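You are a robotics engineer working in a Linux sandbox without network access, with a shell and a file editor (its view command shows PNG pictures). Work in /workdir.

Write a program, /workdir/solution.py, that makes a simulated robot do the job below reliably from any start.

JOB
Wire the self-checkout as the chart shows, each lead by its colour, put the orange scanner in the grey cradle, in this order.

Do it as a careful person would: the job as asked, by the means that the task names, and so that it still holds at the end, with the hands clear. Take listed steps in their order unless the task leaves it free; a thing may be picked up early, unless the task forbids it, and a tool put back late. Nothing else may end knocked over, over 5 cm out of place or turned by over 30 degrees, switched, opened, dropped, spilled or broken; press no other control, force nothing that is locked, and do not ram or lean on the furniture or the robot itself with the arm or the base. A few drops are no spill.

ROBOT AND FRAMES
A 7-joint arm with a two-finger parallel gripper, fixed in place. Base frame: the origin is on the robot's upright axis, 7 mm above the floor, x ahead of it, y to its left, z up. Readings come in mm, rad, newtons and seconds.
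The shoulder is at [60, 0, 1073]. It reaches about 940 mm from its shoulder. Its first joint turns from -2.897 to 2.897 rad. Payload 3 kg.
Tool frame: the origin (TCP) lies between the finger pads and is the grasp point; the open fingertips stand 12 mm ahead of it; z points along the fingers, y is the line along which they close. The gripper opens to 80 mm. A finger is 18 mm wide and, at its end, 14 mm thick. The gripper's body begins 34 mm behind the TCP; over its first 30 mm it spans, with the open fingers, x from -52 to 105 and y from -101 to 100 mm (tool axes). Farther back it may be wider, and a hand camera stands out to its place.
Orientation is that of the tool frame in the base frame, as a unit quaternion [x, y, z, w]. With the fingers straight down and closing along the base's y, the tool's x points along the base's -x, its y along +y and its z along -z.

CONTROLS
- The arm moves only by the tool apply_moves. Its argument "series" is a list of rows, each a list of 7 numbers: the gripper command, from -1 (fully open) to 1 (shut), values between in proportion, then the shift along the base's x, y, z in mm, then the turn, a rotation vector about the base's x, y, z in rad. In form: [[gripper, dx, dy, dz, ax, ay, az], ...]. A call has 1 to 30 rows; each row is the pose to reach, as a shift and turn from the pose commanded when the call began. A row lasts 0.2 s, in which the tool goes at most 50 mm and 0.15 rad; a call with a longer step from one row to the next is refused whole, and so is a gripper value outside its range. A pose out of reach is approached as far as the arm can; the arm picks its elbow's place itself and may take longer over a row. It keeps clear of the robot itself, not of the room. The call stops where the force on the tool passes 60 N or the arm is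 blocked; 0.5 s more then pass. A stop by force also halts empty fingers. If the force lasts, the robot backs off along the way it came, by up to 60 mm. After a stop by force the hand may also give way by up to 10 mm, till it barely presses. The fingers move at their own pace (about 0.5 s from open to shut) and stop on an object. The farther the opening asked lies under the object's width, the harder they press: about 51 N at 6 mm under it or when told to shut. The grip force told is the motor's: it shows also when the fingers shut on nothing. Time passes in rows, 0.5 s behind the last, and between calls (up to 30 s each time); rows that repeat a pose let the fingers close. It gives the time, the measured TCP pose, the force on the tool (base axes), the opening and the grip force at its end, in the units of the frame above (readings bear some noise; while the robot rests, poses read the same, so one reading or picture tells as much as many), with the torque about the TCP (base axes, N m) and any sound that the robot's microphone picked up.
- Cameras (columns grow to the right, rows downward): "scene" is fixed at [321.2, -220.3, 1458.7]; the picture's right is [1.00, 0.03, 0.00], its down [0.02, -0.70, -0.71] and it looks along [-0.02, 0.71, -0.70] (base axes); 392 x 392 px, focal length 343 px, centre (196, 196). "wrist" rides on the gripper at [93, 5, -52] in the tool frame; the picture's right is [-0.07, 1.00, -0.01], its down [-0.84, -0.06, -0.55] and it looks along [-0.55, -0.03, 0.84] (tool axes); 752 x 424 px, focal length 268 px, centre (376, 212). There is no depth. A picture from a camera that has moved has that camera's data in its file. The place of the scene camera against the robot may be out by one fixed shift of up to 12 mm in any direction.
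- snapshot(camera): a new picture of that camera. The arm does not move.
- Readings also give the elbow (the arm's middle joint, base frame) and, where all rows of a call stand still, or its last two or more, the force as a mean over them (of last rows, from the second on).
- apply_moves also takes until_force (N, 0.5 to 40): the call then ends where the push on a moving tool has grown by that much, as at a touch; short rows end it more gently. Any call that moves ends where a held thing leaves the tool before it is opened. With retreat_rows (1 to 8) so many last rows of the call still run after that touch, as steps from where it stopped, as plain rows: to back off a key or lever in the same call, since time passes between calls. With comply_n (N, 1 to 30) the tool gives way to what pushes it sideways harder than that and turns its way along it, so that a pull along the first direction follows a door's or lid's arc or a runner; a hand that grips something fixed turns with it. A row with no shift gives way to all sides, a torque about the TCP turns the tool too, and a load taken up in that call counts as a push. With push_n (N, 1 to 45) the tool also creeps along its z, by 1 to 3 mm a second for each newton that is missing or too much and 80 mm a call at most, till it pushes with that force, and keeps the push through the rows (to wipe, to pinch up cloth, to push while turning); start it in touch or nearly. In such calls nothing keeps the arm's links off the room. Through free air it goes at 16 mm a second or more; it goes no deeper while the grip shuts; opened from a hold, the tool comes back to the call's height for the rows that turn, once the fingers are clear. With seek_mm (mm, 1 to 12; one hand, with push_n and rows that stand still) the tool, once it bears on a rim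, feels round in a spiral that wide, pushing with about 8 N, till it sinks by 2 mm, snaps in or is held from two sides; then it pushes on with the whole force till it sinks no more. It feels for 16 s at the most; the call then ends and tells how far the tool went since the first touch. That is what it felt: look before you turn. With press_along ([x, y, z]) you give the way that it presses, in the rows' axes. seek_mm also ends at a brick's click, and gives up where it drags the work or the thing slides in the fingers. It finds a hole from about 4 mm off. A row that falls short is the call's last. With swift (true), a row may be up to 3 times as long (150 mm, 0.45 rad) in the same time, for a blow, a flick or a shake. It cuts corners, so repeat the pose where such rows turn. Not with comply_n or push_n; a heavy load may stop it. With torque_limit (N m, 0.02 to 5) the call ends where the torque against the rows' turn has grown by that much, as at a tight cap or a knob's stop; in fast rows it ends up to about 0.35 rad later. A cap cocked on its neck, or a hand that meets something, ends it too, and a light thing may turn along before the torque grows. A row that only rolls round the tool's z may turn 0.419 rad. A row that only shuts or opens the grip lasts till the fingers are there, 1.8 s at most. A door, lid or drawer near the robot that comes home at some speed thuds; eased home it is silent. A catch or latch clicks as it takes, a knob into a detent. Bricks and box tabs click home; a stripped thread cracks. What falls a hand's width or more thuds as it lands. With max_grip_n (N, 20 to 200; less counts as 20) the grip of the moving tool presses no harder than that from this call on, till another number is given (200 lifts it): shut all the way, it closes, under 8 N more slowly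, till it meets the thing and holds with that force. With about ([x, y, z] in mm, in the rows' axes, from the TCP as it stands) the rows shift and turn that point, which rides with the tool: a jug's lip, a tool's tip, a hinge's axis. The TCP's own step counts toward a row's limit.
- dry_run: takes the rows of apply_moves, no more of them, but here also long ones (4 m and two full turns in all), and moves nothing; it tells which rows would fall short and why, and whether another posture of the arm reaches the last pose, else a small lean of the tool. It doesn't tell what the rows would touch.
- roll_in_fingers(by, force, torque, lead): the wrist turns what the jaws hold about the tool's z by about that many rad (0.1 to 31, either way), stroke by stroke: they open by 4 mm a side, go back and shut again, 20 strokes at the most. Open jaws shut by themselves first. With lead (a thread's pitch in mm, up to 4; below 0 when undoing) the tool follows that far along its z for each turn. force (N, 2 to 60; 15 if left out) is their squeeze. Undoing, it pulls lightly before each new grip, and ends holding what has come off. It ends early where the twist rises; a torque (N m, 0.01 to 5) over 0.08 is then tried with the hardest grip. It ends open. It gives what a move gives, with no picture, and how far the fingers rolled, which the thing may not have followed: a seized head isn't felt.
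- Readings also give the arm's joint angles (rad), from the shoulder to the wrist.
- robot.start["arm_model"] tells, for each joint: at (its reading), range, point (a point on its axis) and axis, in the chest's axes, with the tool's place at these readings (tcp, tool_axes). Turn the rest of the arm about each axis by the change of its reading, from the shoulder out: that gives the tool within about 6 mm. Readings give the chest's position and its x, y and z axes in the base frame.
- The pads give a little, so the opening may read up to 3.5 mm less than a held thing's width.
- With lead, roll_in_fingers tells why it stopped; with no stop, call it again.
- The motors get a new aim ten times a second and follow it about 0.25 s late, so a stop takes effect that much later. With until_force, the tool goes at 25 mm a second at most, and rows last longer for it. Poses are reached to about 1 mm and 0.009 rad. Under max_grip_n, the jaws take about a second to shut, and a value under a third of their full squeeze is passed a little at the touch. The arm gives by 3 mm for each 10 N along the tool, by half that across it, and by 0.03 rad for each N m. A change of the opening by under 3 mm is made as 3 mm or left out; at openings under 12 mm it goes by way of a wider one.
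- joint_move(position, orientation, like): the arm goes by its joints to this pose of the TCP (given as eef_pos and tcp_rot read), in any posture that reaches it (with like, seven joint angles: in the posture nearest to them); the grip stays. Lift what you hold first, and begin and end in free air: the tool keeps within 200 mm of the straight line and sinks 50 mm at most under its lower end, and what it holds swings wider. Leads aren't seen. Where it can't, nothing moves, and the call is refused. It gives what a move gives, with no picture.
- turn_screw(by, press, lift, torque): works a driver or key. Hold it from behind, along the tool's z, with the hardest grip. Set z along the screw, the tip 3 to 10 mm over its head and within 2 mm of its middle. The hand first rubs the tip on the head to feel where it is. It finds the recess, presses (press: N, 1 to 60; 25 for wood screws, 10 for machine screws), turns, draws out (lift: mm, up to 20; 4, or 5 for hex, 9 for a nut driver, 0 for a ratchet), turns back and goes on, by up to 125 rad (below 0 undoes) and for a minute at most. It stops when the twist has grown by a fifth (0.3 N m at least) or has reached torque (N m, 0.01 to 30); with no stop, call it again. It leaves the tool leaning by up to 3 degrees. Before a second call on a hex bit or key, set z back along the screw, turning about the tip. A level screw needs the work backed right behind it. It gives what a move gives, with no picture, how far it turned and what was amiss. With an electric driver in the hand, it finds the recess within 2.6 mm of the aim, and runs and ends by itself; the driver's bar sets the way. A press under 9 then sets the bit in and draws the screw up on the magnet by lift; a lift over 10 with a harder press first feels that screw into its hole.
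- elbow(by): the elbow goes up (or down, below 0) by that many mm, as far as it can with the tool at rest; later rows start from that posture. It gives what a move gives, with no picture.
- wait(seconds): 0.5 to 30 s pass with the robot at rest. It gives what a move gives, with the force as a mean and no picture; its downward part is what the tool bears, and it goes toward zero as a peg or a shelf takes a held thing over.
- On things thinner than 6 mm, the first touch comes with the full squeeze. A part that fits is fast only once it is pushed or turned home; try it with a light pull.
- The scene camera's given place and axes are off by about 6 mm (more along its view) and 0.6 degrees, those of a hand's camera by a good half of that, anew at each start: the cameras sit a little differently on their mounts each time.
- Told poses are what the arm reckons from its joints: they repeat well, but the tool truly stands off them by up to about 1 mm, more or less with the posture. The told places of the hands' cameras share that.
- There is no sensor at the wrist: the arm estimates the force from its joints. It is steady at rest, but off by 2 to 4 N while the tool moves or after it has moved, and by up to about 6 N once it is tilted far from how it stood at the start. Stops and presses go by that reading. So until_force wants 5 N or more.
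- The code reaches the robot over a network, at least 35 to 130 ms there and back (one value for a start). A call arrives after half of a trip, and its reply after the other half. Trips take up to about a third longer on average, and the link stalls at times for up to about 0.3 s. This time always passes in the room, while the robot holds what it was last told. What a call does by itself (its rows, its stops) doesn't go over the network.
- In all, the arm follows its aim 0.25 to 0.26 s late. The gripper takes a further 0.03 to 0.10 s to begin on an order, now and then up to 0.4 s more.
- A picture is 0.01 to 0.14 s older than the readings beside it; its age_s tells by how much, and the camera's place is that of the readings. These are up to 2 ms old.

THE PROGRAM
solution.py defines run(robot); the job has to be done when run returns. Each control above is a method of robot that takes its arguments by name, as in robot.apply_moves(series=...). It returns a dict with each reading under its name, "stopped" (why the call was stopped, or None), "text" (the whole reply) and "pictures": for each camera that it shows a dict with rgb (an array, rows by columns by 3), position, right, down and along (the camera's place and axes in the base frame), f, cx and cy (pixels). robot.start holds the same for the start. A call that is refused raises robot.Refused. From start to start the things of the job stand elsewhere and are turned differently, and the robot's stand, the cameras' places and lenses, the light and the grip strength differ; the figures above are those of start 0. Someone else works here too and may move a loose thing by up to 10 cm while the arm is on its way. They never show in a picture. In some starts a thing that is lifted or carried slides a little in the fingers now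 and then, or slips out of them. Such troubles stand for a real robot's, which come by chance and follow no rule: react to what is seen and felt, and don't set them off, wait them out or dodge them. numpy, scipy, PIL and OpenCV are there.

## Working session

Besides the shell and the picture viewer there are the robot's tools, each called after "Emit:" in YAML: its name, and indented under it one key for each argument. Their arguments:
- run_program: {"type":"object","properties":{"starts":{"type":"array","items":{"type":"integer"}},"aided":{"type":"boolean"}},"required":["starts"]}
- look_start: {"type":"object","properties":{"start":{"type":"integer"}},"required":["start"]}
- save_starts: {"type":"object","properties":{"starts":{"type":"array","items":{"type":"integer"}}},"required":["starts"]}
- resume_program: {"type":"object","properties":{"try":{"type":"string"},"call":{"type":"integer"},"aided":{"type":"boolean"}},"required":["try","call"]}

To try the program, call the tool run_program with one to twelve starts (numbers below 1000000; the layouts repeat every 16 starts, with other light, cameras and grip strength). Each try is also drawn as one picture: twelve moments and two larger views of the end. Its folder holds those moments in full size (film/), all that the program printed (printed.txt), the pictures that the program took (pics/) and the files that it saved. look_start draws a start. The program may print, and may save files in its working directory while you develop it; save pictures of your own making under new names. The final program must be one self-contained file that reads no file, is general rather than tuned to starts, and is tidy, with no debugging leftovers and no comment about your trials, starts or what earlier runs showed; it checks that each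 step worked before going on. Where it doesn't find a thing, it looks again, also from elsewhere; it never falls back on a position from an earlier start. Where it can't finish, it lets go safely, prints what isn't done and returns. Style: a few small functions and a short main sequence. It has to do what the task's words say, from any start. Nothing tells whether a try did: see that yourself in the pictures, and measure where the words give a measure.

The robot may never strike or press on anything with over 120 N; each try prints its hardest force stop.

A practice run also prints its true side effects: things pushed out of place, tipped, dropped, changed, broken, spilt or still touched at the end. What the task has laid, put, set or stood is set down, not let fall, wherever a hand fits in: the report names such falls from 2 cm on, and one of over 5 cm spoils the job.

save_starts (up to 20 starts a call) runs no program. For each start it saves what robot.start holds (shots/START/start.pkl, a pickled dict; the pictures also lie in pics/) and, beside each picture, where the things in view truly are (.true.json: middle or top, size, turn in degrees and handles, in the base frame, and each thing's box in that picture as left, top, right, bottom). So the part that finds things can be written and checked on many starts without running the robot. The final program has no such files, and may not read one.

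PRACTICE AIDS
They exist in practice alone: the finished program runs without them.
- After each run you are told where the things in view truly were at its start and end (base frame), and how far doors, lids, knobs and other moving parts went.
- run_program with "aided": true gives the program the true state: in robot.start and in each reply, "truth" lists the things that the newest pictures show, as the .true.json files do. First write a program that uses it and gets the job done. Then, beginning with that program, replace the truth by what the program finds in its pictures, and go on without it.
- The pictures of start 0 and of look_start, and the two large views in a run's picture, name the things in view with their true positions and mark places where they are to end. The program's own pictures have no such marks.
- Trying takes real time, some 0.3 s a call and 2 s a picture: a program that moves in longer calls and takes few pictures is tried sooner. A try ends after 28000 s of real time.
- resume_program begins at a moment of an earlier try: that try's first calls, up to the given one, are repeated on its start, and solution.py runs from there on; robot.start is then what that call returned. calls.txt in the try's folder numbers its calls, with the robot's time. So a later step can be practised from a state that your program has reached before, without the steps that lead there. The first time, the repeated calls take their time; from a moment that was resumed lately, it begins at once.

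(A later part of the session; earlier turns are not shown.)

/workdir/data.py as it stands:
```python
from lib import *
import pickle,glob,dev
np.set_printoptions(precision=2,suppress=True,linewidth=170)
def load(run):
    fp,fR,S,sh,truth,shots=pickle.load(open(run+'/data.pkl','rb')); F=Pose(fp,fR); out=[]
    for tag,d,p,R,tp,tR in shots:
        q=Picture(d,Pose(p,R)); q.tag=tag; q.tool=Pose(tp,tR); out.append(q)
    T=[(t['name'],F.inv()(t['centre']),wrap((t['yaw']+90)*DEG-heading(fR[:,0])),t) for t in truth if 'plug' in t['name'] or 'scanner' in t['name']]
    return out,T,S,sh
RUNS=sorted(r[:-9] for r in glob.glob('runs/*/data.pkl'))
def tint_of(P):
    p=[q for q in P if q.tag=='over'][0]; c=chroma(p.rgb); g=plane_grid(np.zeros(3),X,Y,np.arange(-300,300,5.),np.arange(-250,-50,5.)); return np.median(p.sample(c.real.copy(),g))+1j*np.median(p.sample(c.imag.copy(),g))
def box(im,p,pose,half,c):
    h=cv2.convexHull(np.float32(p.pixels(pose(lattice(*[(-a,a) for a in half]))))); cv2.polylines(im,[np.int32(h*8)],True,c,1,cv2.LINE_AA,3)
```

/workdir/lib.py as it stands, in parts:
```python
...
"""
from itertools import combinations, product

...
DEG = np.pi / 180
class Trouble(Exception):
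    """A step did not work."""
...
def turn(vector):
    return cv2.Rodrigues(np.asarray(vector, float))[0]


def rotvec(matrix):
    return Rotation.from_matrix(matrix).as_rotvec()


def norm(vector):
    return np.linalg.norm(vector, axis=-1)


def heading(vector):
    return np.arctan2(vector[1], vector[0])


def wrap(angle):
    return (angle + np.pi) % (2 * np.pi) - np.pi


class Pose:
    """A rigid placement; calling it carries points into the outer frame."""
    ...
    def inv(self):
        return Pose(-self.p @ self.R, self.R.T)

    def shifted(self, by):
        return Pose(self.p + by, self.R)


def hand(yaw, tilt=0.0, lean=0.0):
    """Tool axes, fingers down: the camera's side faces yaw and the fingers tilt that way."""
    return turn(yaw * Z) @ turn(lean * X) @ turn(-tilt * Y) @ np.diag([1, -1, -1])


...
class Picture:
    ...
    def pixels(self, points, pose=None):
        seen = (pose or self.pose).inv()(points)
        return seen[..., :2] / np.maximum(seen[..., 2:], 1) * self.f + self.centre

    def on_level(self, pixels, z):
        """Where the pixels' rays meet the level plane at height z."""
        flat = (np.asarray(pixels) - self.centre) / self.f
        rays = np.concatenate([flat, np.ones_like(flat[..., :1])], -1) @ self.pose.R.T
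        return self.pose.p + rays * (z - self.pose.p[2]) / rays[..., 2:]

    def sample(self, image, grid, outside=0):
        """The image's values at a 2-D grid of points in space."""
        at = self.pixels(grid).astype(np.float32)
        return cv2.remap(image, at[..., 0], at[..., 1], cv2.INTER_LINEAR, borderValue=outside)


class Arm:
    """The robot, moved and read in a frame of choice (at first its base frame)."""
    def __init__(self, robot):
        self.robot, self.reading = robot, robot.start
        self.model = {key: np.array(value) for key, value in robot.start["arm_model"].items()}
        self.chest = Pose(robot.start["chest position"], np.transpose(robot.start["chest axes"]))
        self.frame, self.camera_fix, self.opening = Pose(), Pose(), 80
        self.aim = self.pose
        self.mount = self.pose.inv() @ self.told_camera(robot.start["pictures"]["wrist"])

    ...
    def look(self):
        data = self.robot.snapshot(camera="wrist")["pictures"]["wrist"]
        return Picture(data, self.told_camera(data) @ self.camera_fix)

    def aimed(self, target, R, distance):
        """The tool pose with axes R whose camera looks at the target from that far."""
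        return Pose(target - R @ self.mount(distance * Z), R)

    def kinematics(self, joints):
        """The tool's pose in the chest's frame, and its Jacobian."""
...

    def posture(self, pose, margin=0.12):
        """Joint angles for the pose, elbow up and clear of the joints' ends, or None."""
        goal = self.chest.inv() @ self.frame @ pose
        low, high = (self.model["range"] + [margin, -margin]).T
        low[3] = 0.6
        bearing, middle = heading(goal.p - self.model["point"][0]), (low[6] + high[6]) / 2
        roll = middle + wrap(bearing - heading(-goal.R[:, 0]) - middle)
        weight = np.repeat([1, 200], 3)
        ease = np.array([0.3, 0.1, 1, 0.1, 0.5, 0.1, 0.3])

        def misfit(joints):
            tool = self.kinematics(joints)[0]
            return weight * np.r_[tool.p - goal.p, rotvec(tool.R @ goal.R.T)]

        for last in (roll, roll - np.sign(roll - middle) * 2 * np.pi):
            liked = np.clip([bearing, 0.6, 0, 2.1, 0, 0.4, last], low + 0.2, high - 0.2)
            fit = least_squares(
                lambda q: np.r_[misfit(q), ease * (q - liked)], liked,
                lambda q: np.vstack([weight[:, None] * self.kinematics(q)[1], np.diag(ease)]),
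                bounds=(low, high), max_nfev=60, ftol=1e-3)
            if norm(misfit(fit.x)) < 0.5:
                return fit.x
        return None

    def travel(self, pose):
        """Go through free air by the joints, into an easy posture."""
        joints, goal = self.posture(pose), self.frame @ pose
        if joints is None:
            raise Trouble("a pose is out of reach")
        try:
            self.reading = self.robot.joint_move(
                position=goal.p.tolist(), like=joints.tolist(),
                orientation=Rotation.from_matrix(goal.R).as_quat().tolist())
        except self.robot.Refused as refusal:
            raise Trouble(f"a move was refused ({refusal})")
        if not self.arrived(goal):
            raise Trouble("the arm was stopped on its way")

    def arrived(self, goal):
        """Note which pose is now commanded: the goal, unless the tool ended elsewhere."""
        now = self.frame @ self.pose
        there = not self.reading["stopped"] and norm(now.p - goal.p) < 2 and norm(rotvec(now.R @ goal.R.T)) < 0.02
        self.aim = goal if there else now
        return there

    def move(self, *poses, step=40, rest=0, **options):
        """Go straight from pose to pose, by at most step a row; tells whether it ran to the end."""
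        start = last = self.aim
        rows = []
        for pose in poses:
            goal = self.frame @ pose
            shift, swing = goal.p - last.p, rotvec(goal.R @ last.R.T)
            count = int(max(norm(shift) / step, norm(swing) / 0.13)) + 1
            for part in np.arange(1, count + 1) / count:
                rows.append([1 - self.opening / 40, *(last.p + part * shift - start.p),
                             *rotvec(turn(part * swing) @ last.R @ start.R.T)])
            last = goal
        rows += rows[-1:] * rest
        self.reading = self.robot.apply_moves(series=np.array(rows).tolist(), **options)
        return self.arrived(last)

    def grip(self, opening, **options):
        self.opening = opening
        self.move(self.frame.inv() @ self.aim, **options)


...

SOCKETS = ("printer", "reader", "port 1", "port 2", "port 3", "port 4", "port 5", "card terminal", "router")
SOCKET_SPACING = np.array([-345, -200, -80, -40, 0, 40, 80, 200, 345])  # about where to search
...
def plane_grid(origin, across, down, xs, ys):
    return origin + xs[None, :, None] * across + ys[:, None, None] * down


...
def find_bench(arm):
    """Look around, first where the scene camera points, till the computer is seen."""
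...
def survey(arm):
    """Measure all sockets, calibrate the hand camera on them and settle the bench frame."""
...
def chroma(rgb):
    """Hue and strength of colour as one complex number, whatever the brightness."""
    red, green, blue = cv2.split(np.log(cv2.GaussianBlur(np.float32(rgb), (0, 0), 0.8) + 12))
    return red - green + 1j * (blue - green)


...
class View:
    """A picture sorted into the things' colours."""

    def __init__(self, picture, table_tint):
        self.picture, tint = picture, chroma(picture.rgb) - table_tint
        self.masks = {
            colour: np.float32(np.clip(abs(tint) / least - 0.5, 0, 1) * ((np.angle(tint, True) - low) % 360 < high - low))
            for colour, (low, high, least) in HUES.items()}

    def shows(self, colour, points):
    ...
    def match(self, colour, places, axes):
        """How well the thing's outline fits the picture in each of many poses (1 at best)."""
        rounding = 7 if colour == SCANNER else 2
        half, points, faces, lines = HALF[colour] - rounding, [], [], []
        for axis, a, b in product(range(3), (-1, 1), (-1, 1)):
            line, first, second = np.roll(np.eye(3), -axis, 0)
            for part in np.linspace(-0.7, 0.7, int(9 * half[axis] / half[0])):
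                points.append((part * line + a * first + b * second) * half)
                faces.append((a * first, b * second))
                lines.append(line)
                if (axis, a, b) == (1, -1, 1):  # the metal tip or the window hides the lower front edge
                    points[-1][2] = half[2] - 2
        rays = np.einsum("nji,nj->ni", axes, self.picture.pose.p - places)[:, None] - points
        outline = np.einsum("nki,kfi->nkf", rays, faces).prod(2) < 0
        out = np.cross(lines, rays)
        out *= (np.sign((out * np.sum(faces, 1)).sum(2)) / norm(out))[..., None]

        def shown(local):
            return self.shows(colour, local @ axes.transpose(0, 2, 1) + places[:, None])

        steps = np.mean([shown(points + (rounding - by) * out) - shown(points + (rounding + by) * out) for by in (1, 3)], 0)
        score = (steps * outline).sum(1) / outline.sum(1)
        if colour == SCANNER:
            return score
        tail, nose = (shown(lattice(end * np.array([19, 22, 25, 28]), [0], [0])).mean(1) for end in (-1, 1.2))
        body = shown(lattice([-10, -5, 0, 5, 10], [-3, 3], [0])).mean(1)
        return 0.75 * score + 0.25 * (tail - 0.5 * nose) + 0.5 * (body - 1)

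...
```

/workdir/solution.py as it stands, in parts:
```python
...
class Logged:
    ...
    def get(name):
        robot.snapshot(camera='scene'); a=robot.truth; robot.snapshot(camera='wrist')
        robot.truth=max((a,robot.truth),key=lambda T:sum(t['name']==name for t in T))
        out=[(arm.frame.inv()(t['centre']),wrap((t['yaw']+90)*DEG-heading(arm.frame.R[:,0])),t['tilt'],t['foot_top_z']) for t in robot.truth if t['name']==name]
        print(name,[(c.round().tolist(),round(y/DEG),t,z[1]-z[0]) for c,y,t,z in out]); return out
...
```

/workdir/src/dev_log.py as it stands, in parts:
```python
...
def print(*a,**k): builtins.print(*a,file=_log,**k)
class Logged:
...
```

View /workdir/v/a.png

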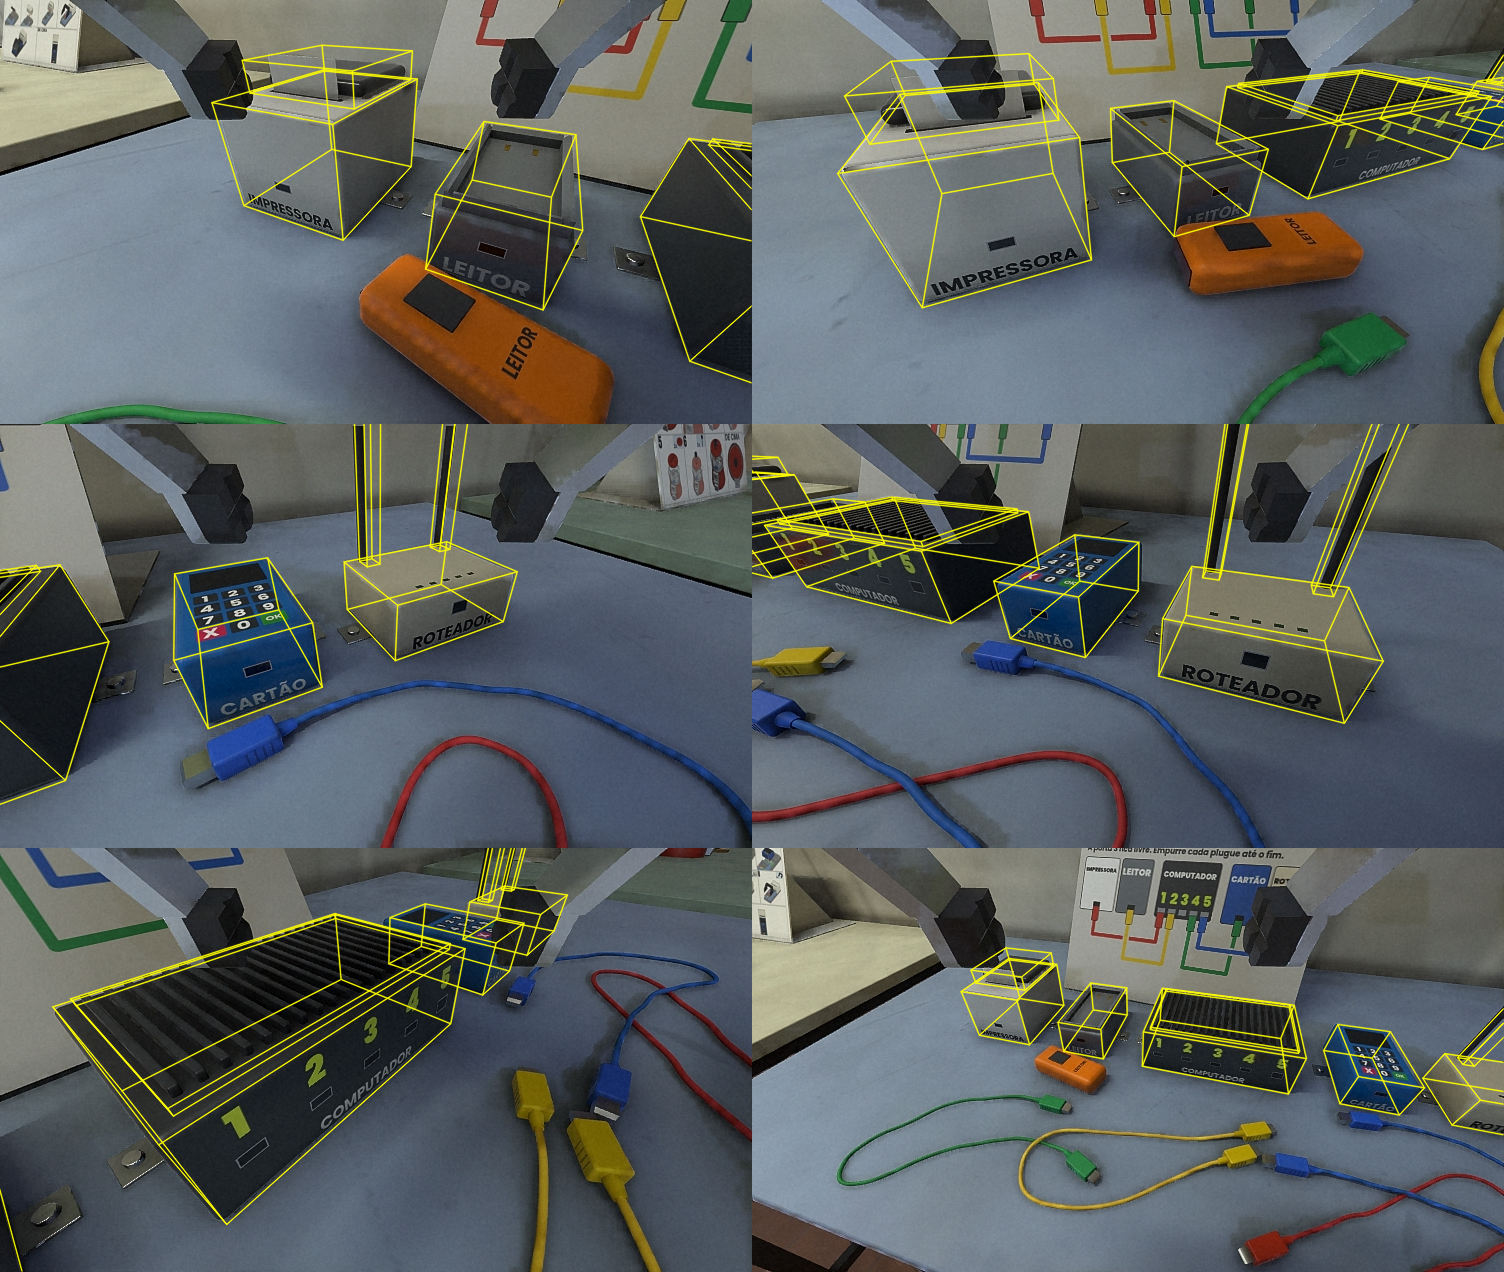

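```bash
cd /workdir && python3 - <<'EOF'
s=open('src/b_arm.py').read()
a=s.index("    def posture(self"); b=s.index("    def travel(self")
s=s[:a]+'''    def bearing_and_roll(self, pose):
        """About how far the first joint, and the last from the middle of its range, turn for the pose."""
        goal = self.chest.inv() @ self.frame @ pose
        bearing = heading(goal.p - self.model["point"][0])
        return bearing, wrap(bearing - heading(-goal.R[:, 0]) - self.model["range"][6].mean())

    def swing(self, start, goal):
        """The turn about the vertical between two poses, the way round that the wrist can go."""
        bearing, roll = np.subtract(self.bearing_and_roll(goal), self.bearing_and_roll(start))
        return bearing - roll

    def posture(self, pose, margin=0.12):
        """Joint angles for the pose, elbow up and clear of the joints' ends, or None."""
        goal = self.chest.inv() @ self.frame @ pose
        low, high = (self.model["range"] + [margin, -margin]).T
        low[3] = 0.6
        bearing, roll = self.bearing_and_roll(pose)
        liked = np.clip([bearing, 0.6, 0, 2.1, 0, 0.4, roll + (low[6] + high[6]) / 2], low + 0.2, high - 0.2)
        weight, ease = np.repeat([1, 200], 3), np.array([0.3, 0.1, 1, 0.1, 0.5, 0.1, 0.3])

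        def misfit(joints):
            tool = self.kinematics(joints)[0]
            return weight * np.r_[tool.p - goal.p, rotvec(tool.R @ goal.R.T)]

        fit = least_squares(
            lambda q: np.r_[misfit(q), ease * (q - liked)], liked,
            lambda q: np.vstack([weight[:, None] * self.kinematics(q)[1], np.diag(ease)]),
            bounds=(low, high), max_nfev=60, ftol=1e-3)
        return fit.x if norm(misfit(fit.x)) < 0.5 else None

'''+s[b:]
s=s.replace('''        rows += rows[-1:] * rest
        self.reading = self.robot.apply_moves(series=np.array(rows).tolist(), **options)
        return self.arrived(last)
''','@@')
a=s.index("        start = last = self.aim"); b=s.index("@@")
s=s[:a]+'''        path = [self.aim]
        for pose in poses:
            last, goal = path[-1], self.frame @ pose
            shift, swing = goal.p - last.p, rotvec(goal.R @ last.R.T)
            count = int(max(norm(shift) / step, norm(swing) / 0.13)) + 1
            path += [Pose(last.p + part * shift, turn(part * swing) @ last.R) for part in np.arange(1, count + 1) / count]
        path += path[-1:] * rest
        for first in range(1, len(path), 30):
            stretch = path[first:first + 30]
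            rows = [[1 - self.opening / 40, *(pose.p - self.aim.p), *rotvec(pose.R @ self.aim.R.T)] for pose in stretch]
            self.reading = self.robot.apply_moves(series=np.array(rows).tolist(), **options)
            self.snaps += "snap" in self.reading["text"].partition("heard:")[2].partition("\\n")[0]
            if not self.arrived(stretch[-1]):
                return False
        return True

    def go(self, *poses, **options):
        """A move that has to run to its end."""
        if not self.move(*poses, **options):
            raise Trouble(f"a move ended early ({self.reading['stopped']})")
'''+s[b+2:]
s=s.replace("self.frame, self.camera_fix, self.opening = Pose(), Pose(), 80","self.frame, self.camera_fix, self.opening, self.snaps = Pose(), Pose(), 80, 0")
open('src/b_arm.py','w').write(s)
EOF
cat > src/d_see.py <<'EOF'
# ---------------------------------------------------------------- seeing plugs and the scanner

# Things go by their colour. Each has its x along its length, a plug's toward its metal tip.
SCANNER = "orange"
LEADS = ("blue", "yellow", "red", "green")
HUES = {"blue": 110, "yellow": 293, "red": 350, "green": 232, "orange": 328}
HALF = dict(zip(HUES, np.array([(16, 8.5, 7), (16, 9, 6), (16, 9, 6), (16, 9, 6), (52, 22, 13)])))
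TIP = {"blue": 13, "yellow": 9, "red": 9, "green": 9, "orange": 0}
SURE = 0.45  # the least match of a thing that is there


def lattice(xs, ys, zs):
    return np.array(list(product(xs, ys, zs)), float)


def lying(colour, place, yaw):
    return Pose([place[0], place[1], HALF[colour][2]], turn(yaw * Z))


def chroma(rgb):
    """Hue and strength of colour as one complex number, whatever the brightness."""
    red, green, blue = np.moveaxis(np.float32(rgb), -1, 0)
    return (red - green + 1j * (blue - green)) / ((red + green + blue) / 3 + 15)


class Palette:
    """The colours of the table and the things in today's light, learnt from pixels of the table top."""

    def __init__(self, pixels):
        self.table, self.hues = np.median(pixels, (0, 1)), np.array(list(HUES.values())) * DEG
        tints = self.tints(pixels)
        tints = tints[abs(tints) > 0.45]
        for _ in range(4):
            nearest = abs(wrap(np.angle(tints)[:, None] - self.hues)).argmin(1)
            self.hues = np.angle([tints[nearest == k].sum() + np.exp(1j * hue) for k, hue in enumerate(self.hues)])

    def tints(self, rgb):
        return chroma(rgb) - chroma(self.table)

    def masks(self, rgb):
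        """For each colour, how far (0 to 1) each pixel has it."""
        tints = self.tints(cv2.GaussianBlur(rgb, (0, 0), 0.8))
        off = abs(wrap(np.angle(tints) - np.float32(self.hues)[:, None, None]))
        fits = (off == off.min(0)) & (off < 40 * DEG)
        return {colour: np.float32(np.clip(abs(tints) / (0.24 if colour == "blue" else 0.38) - 0.5, 0, 1) * fit)
                for colour, fit in zip(HUES, fits)}


def box_edges(half):
    """Points on a body's edges, with the edges' directions and the two faces that meet there."""
    edges = []
    for axis, a, b in product(range(3), (-1, 1), (-1, 1)):
        line, first, second = np.roll(np.eye(3), -axis, 0)
        for part in np.linspace(-0.7, 0.7, int(9 * half[axis] / half[0])):
            point = (part * line + a * first + b * second) * half
            if (axis, a, b) == (1, -1, 1):  # the colour ends higher in front, at the metal tip or the window
                point[2] = half[2] - 2
            edges.append((point, line, a * first, b * second))
    return np.swapaxes(edges, 0, 1)


class View:
    """A picture sorted into the things' colours."""

    def __init__(self, picture, palette):
        self.picture, self.masks = picture, palette.masks(picture.rgb)

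    def shows(self, colour, points):
        return self.picture.sample(self.masks[colour], points)

    def match(self, colour, places, axes):
        """How well the thing's outline fits the picture in each of many poses (1 at best)."""
        def shown(local):
            return self.shows(colour, local @ axes.transpose(0, 2, 1) + places[:, None])

        rounding = 7 if colour == SCANNER else 2
        points, lines, first, second = box_edges(HALF[colour] - rounding)
        rays = np.einsum("nji,nj->ni", axes, self.picture.pose.p - places)[:, None] - points
        outline = (rays * first).sum(2) * (rays * second).sum(2) < 0
        out = np.cross(lines, rays)
        out *= (np.sign((out * (first + second)).sum(2)) / norm(out))[..., None]
        steps = np.mean([shown(points + (rounding - by) * out) - shown(points + (rounding + by) * out) for by in (1, 3)], 0)
        score = (steps * outline).sum(1) / outline.sum(1)
        if colour == SCANNER:
            return score
        cable, beyond = (shown(lattice(end * np.array([19, 22, 25, 28]), [0], [0])).mean(1) for end in (-1, 1.2))
        body = shown(lattice([-10, -5, 0, 5, 10], [-3, 3], [0])).mean(1)
        return 0.75 * score + 0.25 * (cable - 0.5 * beyond) + 0.5 * (body - 1)

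    def fit(self, colour, pose, spread=(3, 3, 0, 0, 0, 0.1)):
        """The best pose near the given one, and its match; spread is along and about the thing's axes."""
        noise = np.random.default_rng(0)
        for scale in 0.68 ** np.arange(8):
            change = np.vstack([np.zeros(6), noise.normal(size=(60, 6)) * spread * scale])
            places, axes = pose(change[:, :3]), pose.R @ Rotation.from_rotvec(change[:, 3:]).as_matrix()
            scores = self.match(colour, places, axes)
            pose = Pose(places[scores.argmax()], axes[scores.argmax()])
        return pose, scores.max()

    def find(self, colour, edge):
        """The poses of that colour's things between the table's edge and the devices, the surest first."""
        half = HALF[colour]
        grid = plane_grid(half[2] * Z, X, Y, np.arange(-650, 650, half[1] / 4), np.arange(edge + 4, 0, half[1] / 4))
        cover = cv2.blur(self.shows(colour, grid), (7, 7))
        seeds = grid[::2, ::2][cover[::2, ::2] > 0.7][:400]
        if not len(seeds):
            return []
        yaws, found, kept = np.arange(0, 360, 15) * DEG, [], []
        scores = np.array([self.match(colour, seeds, np.tile(turn(yaw * Z), (len(seeds), 1, 1))) for yaw in yaws])
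        while scores.max() > 0.15 and len(found) < 8:
            way, seed = np.unravel_index(scores.argmax(), scores.shape)
            found.append(self.fit(colour, lying(colour, seeds[seed], yaws[way]), [half[1] / 3] * 2 + [0, 0, 0, 0.15]))
            scores[np.ix_(abs(wrap(yaws - yaws[way])) < 0.8, norm(seeds - seeds[seed]) < 1.3 * half[1])] = 0
        for pose, score in sorted(found, key=lambda item: -item[1]):
            if score > SURE and all((abs(other.inv()(pose.p)) > 1.6 * half).any() for other in kept):
                pose.score = score  # DEV
                kept.append(pose)
        return kept


EOF
cat > src/e_bench.py <<'EOF'
# ---------------------------------------------------------------- the bench

# Room to keep out of, by the socket it is measured from: half width, front, back, height.
HOUSINGS = (("printer", 49, 0, 130, 84), ("printer", 45, 30, 125, 106), ("reader", 34, 0, 130, 56),
            ("port 3", 103, 0, 130, 64), ("port 3", 95, 8, 122, 68), ("port 3", 300, 160, 300, 280),
            ("card terminal", 34, 0, 115, 52), ("router", 55, 0, 85, 46), ("router", 43, 66, 80, 150))
CRADLE_FROM_READER = np.array([0, 65.5, 16])
HOVER = 100


class Bench:
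    """What has been measured of the work place, and which sockets are filled."""

    def __init__(self, arm):
        find_bench(arm)
        self.arm, self.sockets, self.plugged = arm, dict(zip(SOCKETS, survey(arm))), {}
        self.housings = [(Pose([self.sockets[name][0], (front + back) / 2, 0]), np.array([half, (back - front) / 2, top]))
                         for name, half, front, back, top in HOUSINGS]
        self.look_down(0, -270, 330)
        picture, ys = arm.look(), np.arange(-30, -420, -2.0)
        top = picture.sample(picture.rgb, plane_grid(0, X, Y, np.arange(-320, 320, 2.0), ys))
        self.palette = Palette(top[ys > -270])
        beyond = (abs(self.palette.tints(top)) > 0.2) | ~top.any(2)
        self.edge = ys[np.argmax((beyond.mean(1) > 0.6) | (ys == ys[-1]))]
        self.scene = Scene(self)
        self.feel_table()

    def feel_table(self):
        """Put the frame's origin at the height where the fingertips meet the table."""
        arm, spot = self.arm, self.scene.free_spot(LEADS[0], [0, -150], -90 * DEG)
        touch = Pose([*spot.p[:2], FINGERTIP], hand(-90 * DEG))
        arm.grip(0)
        arm.travel(touch.shifted(HOVER * Z))
        arm.go(touch.shifted(28 * Z))
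        arm.move(touch.shifted(6 * Z), step=5, until_force=7) and arm.move(touch.shifted(-7 * Z), step=1, until_force=6)
        error = arm.pose.p[2] - FINGERTIP
        print("TABLE", error, "edge", self.edge, "hues", self.palette.hues / DEG % 360)  # DEV
        if abs(error) < 3:
            arm.frame = arm.frame.shifted(error * Z)
            arm.camera_fix = arm.camera_fix.shifted(-error * arm.mount.R[2])
        arm.go(touch.shifted(HOVER * Z))

    def look_down(self, x, y, height):
        """Bring the camera over that point, on the robot's side of the hand."""
        for tilt in (15, 22, 8, 0):
            pose = self.arm.aimed(np.array([x, min(y, -120), height]), hand(-90 * DEG, tilt * DEG), 0)
            if self.arm.posture(pose) is not None:
                break
        self.arm.travel(pose)

    def view(self):
        return View(self.arm.look(), self.palette)

    def search(self, colour, count=1):
        """Look over the table, from one place after another, till so many loose things of a colour show."""
        best = None
        for x, y in ((0, -270), (-220, -250), (220, -250), (0, -170)):
            self.look_down(x, y, 330)
            scene = Scene(self)
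            if best is None or len(scene.things[colour]) > len(best.things[colour]):
                self.scene = best = scene
            if len(best.things[colour]) >= count:
                break
        if not best.things[colour]:
            raise Trouble(f"nothing {colour} is seen on the table")
        return best.things[colour][:count]

    def seat(self, socket):
        """The pose of a plug that is home."""
        return Pose(self.sockets[socket] - HALF["red"][0] * Y, turn(90 * DEG * Z))

    def cradled(self):
        """The pose of the scanner in its cradle."""
        return Pose(self.sockets["reader"] + CRADLE_FROM_READER + HALF[SCANNER][2] * Z, turn(90 * DEG * Z))


class Scene:
    """The loose things in a new picture."""

    def __init__(self, bench):
        self.bench, self.view = bench, bench.view()
        picture = self.view.picture
        filled = [picture.on_level(picture.pixels(bench.seat(socket).p), 6) for socket in bench.plugged]
        self.things = {colour: [thing for thing in self.view.find(colour, bench.edge)
                                if all(norm(thing.p - place) > 14 for place in filled)][:1 if colour == SCANNER else 2]
                       for colour in HUES}
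        dev_scene(self)  # DEV

    def obstacles(self, but):
        """Boxes round all that the hand must not meet."""
        bodies = [(colour, thing) for colour in HUES for thing in self.things[colour] if thing is not but]
        bodies += [(colour, self.bench.seat(socket)) for socket, colour in self.bench.plugged.items()]
        return (self.bench.housings + [(pose, HALF[colour] - 1) for colour, pose in bodies]
                + [(pose, np.array([26, 4, 3])) for _, pose in bodies])

    def clutter(self, colour=None, thing=None):
        """A mask of all cables and things, but for the body of this one."""
        masks = dict(self.view.masks)
        if thing is not None:
            corners = self.view.picture.pixels(thing(lattice(*np.outer(HALF[colour] + 1.5, (-1, 1)))))
            masks[colour] = cv2.fillConvexPoly(masks[colour].copy(), cv2.convexHull(np.int32(np.rint(corners))), 0)
        return np.float32(np.max(list(masks.values()), 0) > 0.6)

    def cover(self, mask, points):
        """How much of each set of points the mask covers; what is out of the picture counts half."""
        return self.view.picture.sample(mask, np.array(points, ndmin=3), 0.5).mean(1).squeeze()

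    def free_spot(self, colour, wish, yaw, thing=None):
        """A pose on the table near the wish, with room round it for the fingers."""
        length, width, _ = HALF[colour] + 25
        patch = lattice(np.linspace(-length, length, 21), np.linspace(-width, width, 15), [6]) @ turn(yaw * Z).T
        places = lattice(np.arange(-460, 461, 15), np.arange(self.bench.edge + length + 20, -length - 60, 15), [0])
        cost = 2500 * self.cover(self.clutter(colour, thing), places[:, None] + patch) + norm(places[:, :2] - wish)
        return lying(colour, places[cost.argmin()], yaw)


def wiring_on_line(colours):
    """The wiring, if a line of colour names crosses each of the chart's wires at both its ends; else None."""
    runs = [(colour, np.mean([at for at, _ in run])) for colour, run in groupby(enumerate(colours), lambda item: item[1])
            if colour]
    names, at = [colour for colour, _ in runs], np.array([at for _, at in runs])
    if len(runs) != 8 or not set(names[2:6]) == set(names[:2] + names[6:]) == set(LEADS):
        return None
    places = np.interp(at, at[[0, 1, 6, 7]], SOCKET_SPACING[[0, 1, 7, 8]])
    off = abs(places[:, None] - SOCKET_SPACING)
    return tuple(zip(np.take(SOCKETS, off.argmin(1)).tolist(), names)) if off.min(1).max() < 14 else None


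def read_chart(bench):
    """The colour of the lead for each socket, as most lines across the chart tell it."""
    for x, tilt in ((0, 30), (60, 38), (-60, 38), (0, 45)):
        pose = bench.arm.aimed(np.array([x, 150, 110]), hand(-90 * DEG, -tilt * DEG), 330)
        if bench.arm.posture(pose) is None:
            continue
        bench.arm.travel(pose)
        view, votes = bench.view(), Counter()
        for yaw in np.arange(-16, 17, 4) * DEG:
            lines = plane_grid(200 * Y, turn(yaw * Z) @ X, Z, np.arange(-260.0, 260), np.arange(40, 200, 2.0))
            shown = np.array([cv2.blur(view.shows(colour, lines), (3, 1)) for colour in LEADS])
            votes.update(map(wiring_on_line, np.where(shown.max(0) > 0.8, np.take(LEADS, shown.argmax(0)), "").tolist()))
        del votes[None]
        print("CHART", votes.most_common(2))  # DEV
        if votes.total() >= 3:
            return dict(votes.most_common(1)[0][0])
    raise Trouble("the chart could not be read")


EOF
cat > src/f_plan.py <<'EOF'
# ---------------------------------------------------------------- where the hand fits

FINGERTIP = 12
FINGER = np.vstack([lattice((-9, 0, 9), np.linspace(inner, outer, 3), [z]) for z, inner, outer in
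                    ((12, 0, 14), (7, 0, 14), (2, 0, 15), (-4, 0, 16), (-10, 0, 17), (-22, 10, 27), (-34, 20, 36))])
PALM = np.vstack([lattice(np.linspace(-31, 31, 9), np.linspace(-102, 102, 18), (-34, -50)),
                  lattice((-31, 31), np.linspace(-102, 102, 12), (-70, -95)),
                  lattice((-52, -42), (-30, 0, 30), (-40, -60, -90)),
                  lattice((50, 70, 90, 106), (-32, -10, 10, 32), (-42, -70))])

Hold = namedtuple("Hold", "tool opening entry")  # the tool's pose on the thing; it goes down by entry farther along


def fingers(opening):
    right = FINGER + opening / 2 * Y
    return np.vstack([right, right * [1, -1, 1]])


def fits(poses, opening, boxes, margin=2):
    """Whether the hand keeps clear of the boxes in all these poses."""
    points = np.vstack([pose(np.vstack([fingers(opening), PALM])) for pose in poses])
    return all((abs(pose.inv()(points)) - half).max(1).min() > margin for pose, half in boxes)


def way_down(pose):
    return [pose.shifted(up * Z) for up in (0, 20, 45, 80)]


def finger_places(scene, colour, thing):
    """Yields cost, place along the thing, the tips' height, opening and entry, by the cables that lie there."""
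    length, width, _ = HALF[colour]
    clutter = scene.clutter(colour, thing)
    others = np.float32(np.max([scene.view.masks[lead] for lead in LEADS if lead != colour], 0) > 0.6)

    @cache
    def beside(along, opening):
        ys = np.linspace(width + 2, opening / 2 + 15, 9)
        return scene.cover(clutter, thing(lattice(along + np.linspace(-11, 11, 12), np.r_[ys, -ys], [0])))

    @cache
    def across(rear, front):
        top = lattice(np.arange(rear, front, 2), np.linspace(3 - width, width - 3, 7), [HALF[colour][2]])
        return scene.cover(others, thing(top)) * (front - rear) / 22

    if colour == SCANNER:
        alongs, heights, slacks, entries = (-10, 0, -22), (12.5,), (8, 4), (0, -15, 15, -30, 30, -45, 45, -60, 70)
    else:
        alongs, heights, slacks, entries = (-3, -8, 1), (1.2, 4.7), (6, 3), (0, -12, 12, -24, 24, 36)
    for along, height, slack, entry in product(alongs, heights, slacks, entries):
        opening, down = 2 * (width + slack), along + entry
        rear = min(-length, down - 11) if colour == SCANNER and entry <= 0 else down - 11
        front = max(length + TIP[colour], down + 11) if entry >= 0 else down + 11
        cost = (beside(down, opening) + 0.3 * beside(along, opening)) * (400 if height < 4 else 50) + 400 * across(rear, front)
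        cost += 3 * alongs.index(along) + 12 * heights.index(height) + 4 * slacks.index(slack) + 5 * abs(entry) / length
        yield cost, along, height, opening, entry


def hand_turns(arm, colour, thing, goal):
    """Yields cost and the tool's axes on the thing, where the arm reaches it here and at the goal."""
    tilts = [(0, tilt) for tilt in (0, 10, 18, 28)] + [(180, -tilt) for tilt in (0, 10, 18) if colour != SCANNER]
    for side, tilt in tilts:
        tool = Pose(10 * Z - 4 * X, hand(side * DEG, tilt * DEG))
        ends = thing @ tool, goal @ tool
        swing, roll = abs(arm.swing(*ends)), max(abs(arm.bearing_and_roll(end)[1]) for end in ends)
        if swing < 215 * DEG and roll < 158 * DEG and all(
                arm.posture(end.shifted(up * Z)) is not None for end in ends for up in (0, 85)):
            yield 0.4 * abs(abs(tilt) - 10) + swing / (8 * DEG), tool.R


def plan_hold(scene, colour, thing, goal, limit):
    """The best way to hold the thing so that it can be brought to the goal, or None."""
    boxes, (_, width, half_height) = scene.obstacles(thing), HALF[colour]
    places = [place for place in finger_places(scene, colour, thing) if place[0] < limit]
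    options = product(hand_turns(scene.bench.arm, colour, thing, goal), places)
    for (_, R), (cost, along, height, opening, entry) in sorted(options, key=lambda pair: pair[0][0] + pair[1][0]):
        tool = Pose([along, 0, height - half_height - (FINGER @ R.T)[:, 2].min()], R)
        here = way_down(thing @ tool.shifted(entry * X)) + [thing @ tool, thing @ tool.shifted(way_out(colour, entry))]
        if fits(here, opening, boxes, 3) and fits([goal @ tool], 2 * width + 5, boxes, 1):
            print("HOLD", colour, round(cost), along, height, opening, entry, "side", round(R[0, 0]), "tilt", round(np.arccos(-R[2, 2]) / DEG))  # DEV
            return Hold(tool, opening, entry)
    return None


def way_out(colour, entry):
    """The shift that draws a thing out from under the cables that the fingers have combed along it."""
    reach = HALF[colour][0] + 20 if entry < 0 or colour == SCANNER else 0
    return np.sign(entry) * reach * X + 3 * Z


def shoves(scene, colour, thing):
    """Yields cost, point of contact, outward normal there and the shift, for ways to push the thing into the open."""
    length, width, _ = HALF[colour]
    middle = 0 if colour == SCANNER else -8
    contacts = [(0.3 * abs(along - middle), [along, side * width, 0], side * Y)
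                for side in (-1, 1) for along in (middle, -0.9 * length, -0.5 * length, 0.5 * length, 0.9 * length)]
    contacts += [(10, [end * (length + TIP[colour]), 0, 0], end * X) for end in ((1, -1) if colour == SCANNER else (1,))]
    clutter, boxes = scene.clutter(colour, thing), scene.obstacles(thing)
    body = thing(lattice(np.linspace(-length, length, 7), (3 - width, 0, width - 3), [0]))
    room = thing(lattice(np.linspace(-length, length + 15, 12), np.linspace(-width - 25, width + 25, 18), [0]))
    for (cost, contact, normal), veer, far in product(contacts, (0, -18, 18, -35, 35), (25, 45, 70, 100)):
        shift = turn(veer * DEG * Z) @ thing.R @ -normal * far
        if normal[0] and veer and far > 1.6 * length:
            continue
        y = thing(contact)[1] + shift[1]
        swept = np.vstack([body + part * shift for part in (0.25, 0.5, 0.75, 1, 1.25)])
        cost += max(y + 115, scene.bench.edge + 70 - y, 0) + 200 * (y < scene.bench.edge + 25 and shift[1] < 0)
        cost += 0.1 * far + 0.2 * abs(veer) + 300 * scene.cover(clutter, room + shift)
        cost += 35 * sum((abs(pose.inv()(swept)) < half).all(1).any() for pose, half in boxes)
        yield cost, thing(contact), thing.R @ normal, shift


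def plan_shove(scene, colour, thing, chance):
    """Where the shut fingers begin and end a push that frees the thing."""
    arm, boxes, top = scene.bench.arm, scene.obstacles(thing), 2 * HALF[colour][2]
    yaws = [heading(thing.R[:, 0]) + quarter * 90 * DEG for quarter in (1, 3, 0, 2)] + [90 * DEG, -90 * DEG]
    for cost, contact, normal, shift in sorted(shoves(scene, colour, thing), key=lambda way: way[0] + chance.uniform(0, 10)):
        for tilt, yaw in product((0, 15, 25, 35), yaws):
            R = hand(yaw, tilt * DEG)
            tips = fingers(0) @ R.T
            height = (8 if colour == SCANNER else 1.5) - tips[:, 2].min()
            standoff = 2.5 - (tips[tips[:, 2] + height < top] @ normal).min()
            start = Pose([*(contact + standoff * normal)[:2], height], R)
            ends = start, start.shifted(shift)
            if (max(abs(arm.bearing_and_roll(end)[1]) for end in ends) < 158 * DEG and fits(way_down(start), 0, boxes)
                    and fits([start.shifted(part * shift) for part in (0.3, 0.6, 1)], 0, scene.bench.housings)
                    and all(arm.posture(end.shifted(up * Z)) is not None for end in ends for up in (0, 85))):
                print("SHOVE", colour, round(cost), thing.inv()(contact), shift, "yaw", round(yaw / DEG), "tilt", tilt)  # DEV
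                return ends
    raise Trouble(f"there is no room for the hand at the {colour} thing")


EOF
cat > src/g_act.py <<'EOF'
# ---------------------------------------------------------------- handling

def raised(pose, height=HOVER):
    return pose.shifted(max(height - pose.p[2], 0) * Z)


def shove(arm, start, end):
    arm.grip(0)
    arm.travel(raised(start))
    arm.go(start.shifted(26 * Z))
    if not arm.move(start, step=3, until_force=6):
        short = arm.pose.p[2] - start.p[2]
        if short > 6:
            raise Trouble("the fingers came down on something")
        start, end = start.shifted((short + 1) * Z), end.shifted((short + 1) * Z)
    arm.move(start, end, step=5, until_force=12)
    arm.go(arm.pose.shifted((start.p - end.p) * 4 / norm(start.p - end.p)), raised(arm.pose), step=25)


def pick(bench, colour, thing, hold):
    """Take the thing, after a last look at it, and lift it."""
    arm = bench.arm
    arm.grip(hold.opening)
    arm.travel(raised(thing @ hold.tool))
    seen, score = bench.view().fit(colour, thing)
    dev_truth(arm, "hover", colour, seen, score)  # DEV
    if score < SURE or norm(seen.p - thing.p) > 6:
        raise Trouble(f"the {colour} thing has moved")
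    grasp, entry = seen @ hold.tool, seen @ hold.tool.shifted(hold.entry * X)
    arm.go(entry.shifted(26 * Z))
    arm.go(entry, grasp, step=3, until_force=7)
    arm.grip(0)
    if not -3 < arm.width - 2 * HALF[colour][1] < 0.3:
        arm.grip(hold.opening)
        raise Trouble(f"the fingers did not shut on the {colour} thing alone")
    out = seen @ hold.tool.shifted(way_out(colour, hold.entry))
    arm.go(out, raised(out, 80), step=12)


def carry(arm, goal):
    """Bring what is held to the goal, turning it well in front of the devices."""
    start = arm.pose
    first, last = (pose.p + min(-85 - pose.p[1], 0) * Y for pose in (start, goal))
    swing = arm.swing(start, goal)
    tilt = rotvec((turn(swing * Z) @ start.R).T @ goal.R)
    path = [Pose(first + part * (last - first), turn(part * swing * Z) @ start.R @ turn(part * tilt)) for part in (0, 0.5, 1)]
    if not arm.move(*path, goal, step=20):
        if "reach" not in (arm.reading["stopped"] or arm.reading["text"]):
            raise Trouble(f"the carrying was stopped ({arm.reading['stopped']})")
        arm.travel(goal)
    if arm.width < 8:
        raise Trouble("the thing has slipped out")


def set_down(arm, place):
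    """Lower what is held till it stands, and let it go; the tool should then be at the place."""
    arm.go(place.shifted(16 * Z), step=20)
    arm.move(place.shifted(-6 * Z), step=2, until_force=6)
    print("SETDOWN", arm.pose.p - place.p)  # DEV
    arm.grip(arm.width + 10)
    arm.go(raised(arm.pose.shifted(40 * Z)), step=25)


def recover(bench, colour):
    """After trouble: put down what is still held and lift the hand."""
    arm = bench.arm
    arm.move(raised(arm.pose), step=20)
    if arm.opening == 0 and arm.width > 8:
        spot = bench.scene.free_spot(colour, arm.pose.p[:2], heading(arm.pose.R[:, 0]))
        place = Pose([*spot.p[:2], FINGERTIP + HALF[colour][2]], arm.pose.R)
        arm.move(raised(place, arm.pose.p[2]), place.shifted(30 * Z), step=20)
        arm.move(place.shifted(-8 * Z), step=2.5, until_force=6)
        arm.grip(arm.width + 10)
        arm.move(raised(arm.pose), step=25)


def take(bench, colour, thing, goal, failures):
    """Pick the thing up so that it can go to the goal and return the hold.

    Where it lies too awkwardly for that, only bring it to a better place, and return None."""
    arm = bench.arm
    bench.look_down(thing.p[0], thing.p[1] - 25, 210)
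    scene = Scene(bench)
    near = [other for other in scene.things[colour] if norm(other.p - thing.p) < 25]
    if not near:
        raise Trouble(f"the {colour} thing has moved")
    thing = min(near, key=lambda other: norm(other.p - thing.p))
    if colour == SCANNER and abs(arm.bearing_and_roll(thing @ Pose(R=hand(0)))[1] + 65 * DEG) > 90 * DEG:
        thing.R = thing.R @ turn(np.pi * Z)
    limit = (45, 45, 0, 120)[failures % 4]
    hold = plan_hold(scene, colour, thing, goal, limit)
    if hold:
        pick(bench, colour, thing, hold)
        return hold
    spot = bench.scene.free_spot(colour, [0.7 * goal.p[0], -140], 80 * DEG, thing)
    hold = plan_hold(scene, colour, thing, spot, limit)
    if hold:
        print("STAGE", spot.p)  # DEV
        pick(bench, colour, thing, hold)
        carry(arm, raised(spot @ hold.tool, 80))
        set_down(arm, spot @ hold.tool)
    else:
        shove(arm, *plan_shove(scene, colour, thing, np.random.default_rng(failures)))
    return None


def held_now(bench, colour, hold):
    """The tool's pose on the thing as the camera now sees it; it may have slid in the fingers."""
    arm = bench.arm
    expected = arm.pose @ hold.tool.inv()
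    view = bench.view()
    seen, score = view.fit(colour, expected, (2, 0.7, 0, 0, 0, 0.01))
    dev_truth(arm, "expected", colour, expected, 0)  # DEV
    dev_truth(arm, "along", colour, seen, score)  # DEV
    slid, better = view.fit(colour, seen, (3, 0.3, 3, 0, 0.1, 0))
    dev_truth(arm, "slid", colour, slid, better)  # DEV
    dev_keep(arm, view, colour, expected)  # DEV
    if better < SURE:
        raise Trouble(f"the {colour} thing sits badly in the fingers")
    return Pose(expected(expected.inv()(seen.p) * X), expected.R).inv() @ arm.pose


# ---------------------------------------------------------------- the job

def push_home(arm, colour, home):
    """Push the held plug in, feeling for the socket if it meets the rim; tells whether it snapped."""
    snaps = arm.snaps
    arm.move(arm.pose.shifted((home.p[1] - arm.pose.p[1]) * Y) if False else home, step=1.5, until_force=9)
    if home.p[1] - arm.pose.p[1] > TIP[colour] - 3:
        arm.move(arm.pose, rest=3, push_n=12, seek_mm=4, press_along=(arm.frame.R @ Y).tolist())
        home = Pose(arm.pose.p + (home.p[1] - arm.pose.p[1]) * Y, home.R)
    for force in (25, 45):
        if arm.snaps == snaps and home.p[1] - arm.pose.p[1] < TIP[colour] - 2:
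            arm.move(home.shifted(0.2 * force * Y), step=1.5, until_force=min(force, 40))
    print("PUSH", arm.pose.p - home.p, arm.snaps - snaps)  # DEV
    arm.move(Pose(arm.pose.p, home.R))
    return arm.snaps > snaps


def plug_in(bench, colour, hold, socket):
    arm, seat = bench.arm, bench.seat(socket)
    carry(arm, raised(seat @ hold.tool, 80).shifted(-65 * Y))
    home = seat @ held_now(bench, colour, hold)
    ready = home.shifted(-(TIP[colour] + 3) * Y)
    arm.go(raised(ready, 70).shifted(-4 * Y), ready.shifted(14 * Z - 2 * Y), step=20)
    arm.go(ready, step=4, until_force=8)
    loose = 2 * HALF[colour][1] + 5
    for regrip in (True, True, False):
        if push_home(arm, colour, home):
            bench.plugged[socket] = colour
            arm.grip(loose)
            arm.go(arm.pose.shifted(25 * Z), raised(arm.pose).shifted(-25 * Y), step=20)
            dev_truth(arm, "seated", colour, seat, bench.view() and 0)  # DEV
            return
        if not regrip or home.p[1] - arm.pose.p[1] > TIP[colour] / 2:
            break
        arm.grip(loose)
        arm.move(home.shifted((arm.pose.p[1] - home.p[1] - 1) * Y))
        arm.grip(0)
    arm.move(arm.pose.shifted(-30 * Y), step=5)
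    raise Trouble(f"the {colour} plug did not snap into the {socket}")


def next_plug(bench, plugs, sockets):
    """The plug that is least safe where it lies, and the socket that keeps its lead from crossing itself."""
    plug = min(plugs, key=lambda plug: min(plug.p[1] - bench.edge, 20 - plug.p[1]))
    left = sum(other.R[:, 1] for other in plugs)
    is_left = (plug.p - np.mean([other.p for other in plugs], 0)) @ left > 0
    return plug, sockets[0 if is_left else -1]


def wire_step(bench, colour, sockets, failures):
    """One more step with a lead; tells whether both its plugs are in."""
    empty = [socket for socket in sockets if socket not in bench.plugged]
    if empty:
        plug, socket = next_plug(bench, bench.search(colour, len(empty)), empty)
        print("NEXT", colour, plug.p, round(heading(plug.R[:, 0]) / DEG), socket, "t", bench.arm.reading["t"])  # DEV
        if not clear_scanner(bench, failures):
            hold = take(bench, colour, plug, bench.seat(socket), failures)
            if hold:
                plug_in(bench, colour, hold, socket)
    return all(socket in bench.plugged for socket in sockets)


def clear_scanner(bench, failures):
    """If the scanner lies right before the devices, move it off; tells whether it did."""
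    for scanner in bench.scene.things[SCANNER]:
        if scanner(lattice(*np.outer(HALF[SCANNER], (-1, 1))))[:, 1].max() > -60:
            spot = bench.scene.free_spot(SCANNER, [0, bench.edge], 0, scanner)
            hold = take(bench, SCANNER, scanner, spot, failures)
            if hold:
                carry(bench.arm, raised(spot @ hold.tool, 80))
                set_down(bench.arm, spot @ hold.tool)
            return True
    return False


def scanner_is_cradled(bench):
    goal = bench.cradled()
    bench.arm.travel(bench.arm.aimed(goal.p, hand(90 * DEG, 28 * DEG), 200))
    seen, score = bench.view().fit(SCANNER, goal)
    dev_truth(bench.arm, "cradled", SCANNER, seen, score)  # DEV
    print("CRADLE", seen.p - goal.p, score)  # DEV
    return score > SURE and norm(seen.p - goal.p) < 6


def scanner_step(bench, failures):
    """One more step with the scanner; tells whether it lies in the cradle."""
    arm, goal = bench.arm, bench.cradled()
    hold = take(bench, SCANNER, bench.search(SCANNER)[0], goal, failures)
    if not hold:
        return False
    carry(arm, (goal @ hold.tool).shifted(30 * Z - 150 * Y))
    place = goal @ held_now(bench, SCANNER, hold)
    arm.go(place.shifted(30 * Z), step=20)
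    set_down(arm, place)
    return scanner_is_cradled(bench)


def persist(bench, colour, step):
    """Repeat a step till it reports that all is done, recovering from troubles."""
    failures = 0
    for _ in range(14):
        try:
            if step(failures):
                return True
        except Trouble as trouble:
            print("Trying again:", trouble)
            failures += 1
            recover(bench, colour)
    return False


def check_plugs(bench):
    """Look at the filled sockets, and strike out those whose plug is not home."""
    for x in (-270, 0, 270):
        bench.look_down(x, -120, 200)
        view = bench.view()
        for socket, colour in list(bench.plugged.items()):
            seat = bench.seat(socket)
            if abs(seat.p[0] - x) < 135:
                seen, score = view.fit(colour, seat, (3, 1, 0, 0, 0, 0.03))
                dev_truth(bench.arm, "check " + socket + str((seen.p - seat.p).round(1)), colour, seat, score)  # DEV
                if score < 0.3:
                    del bench.plugged[socket]


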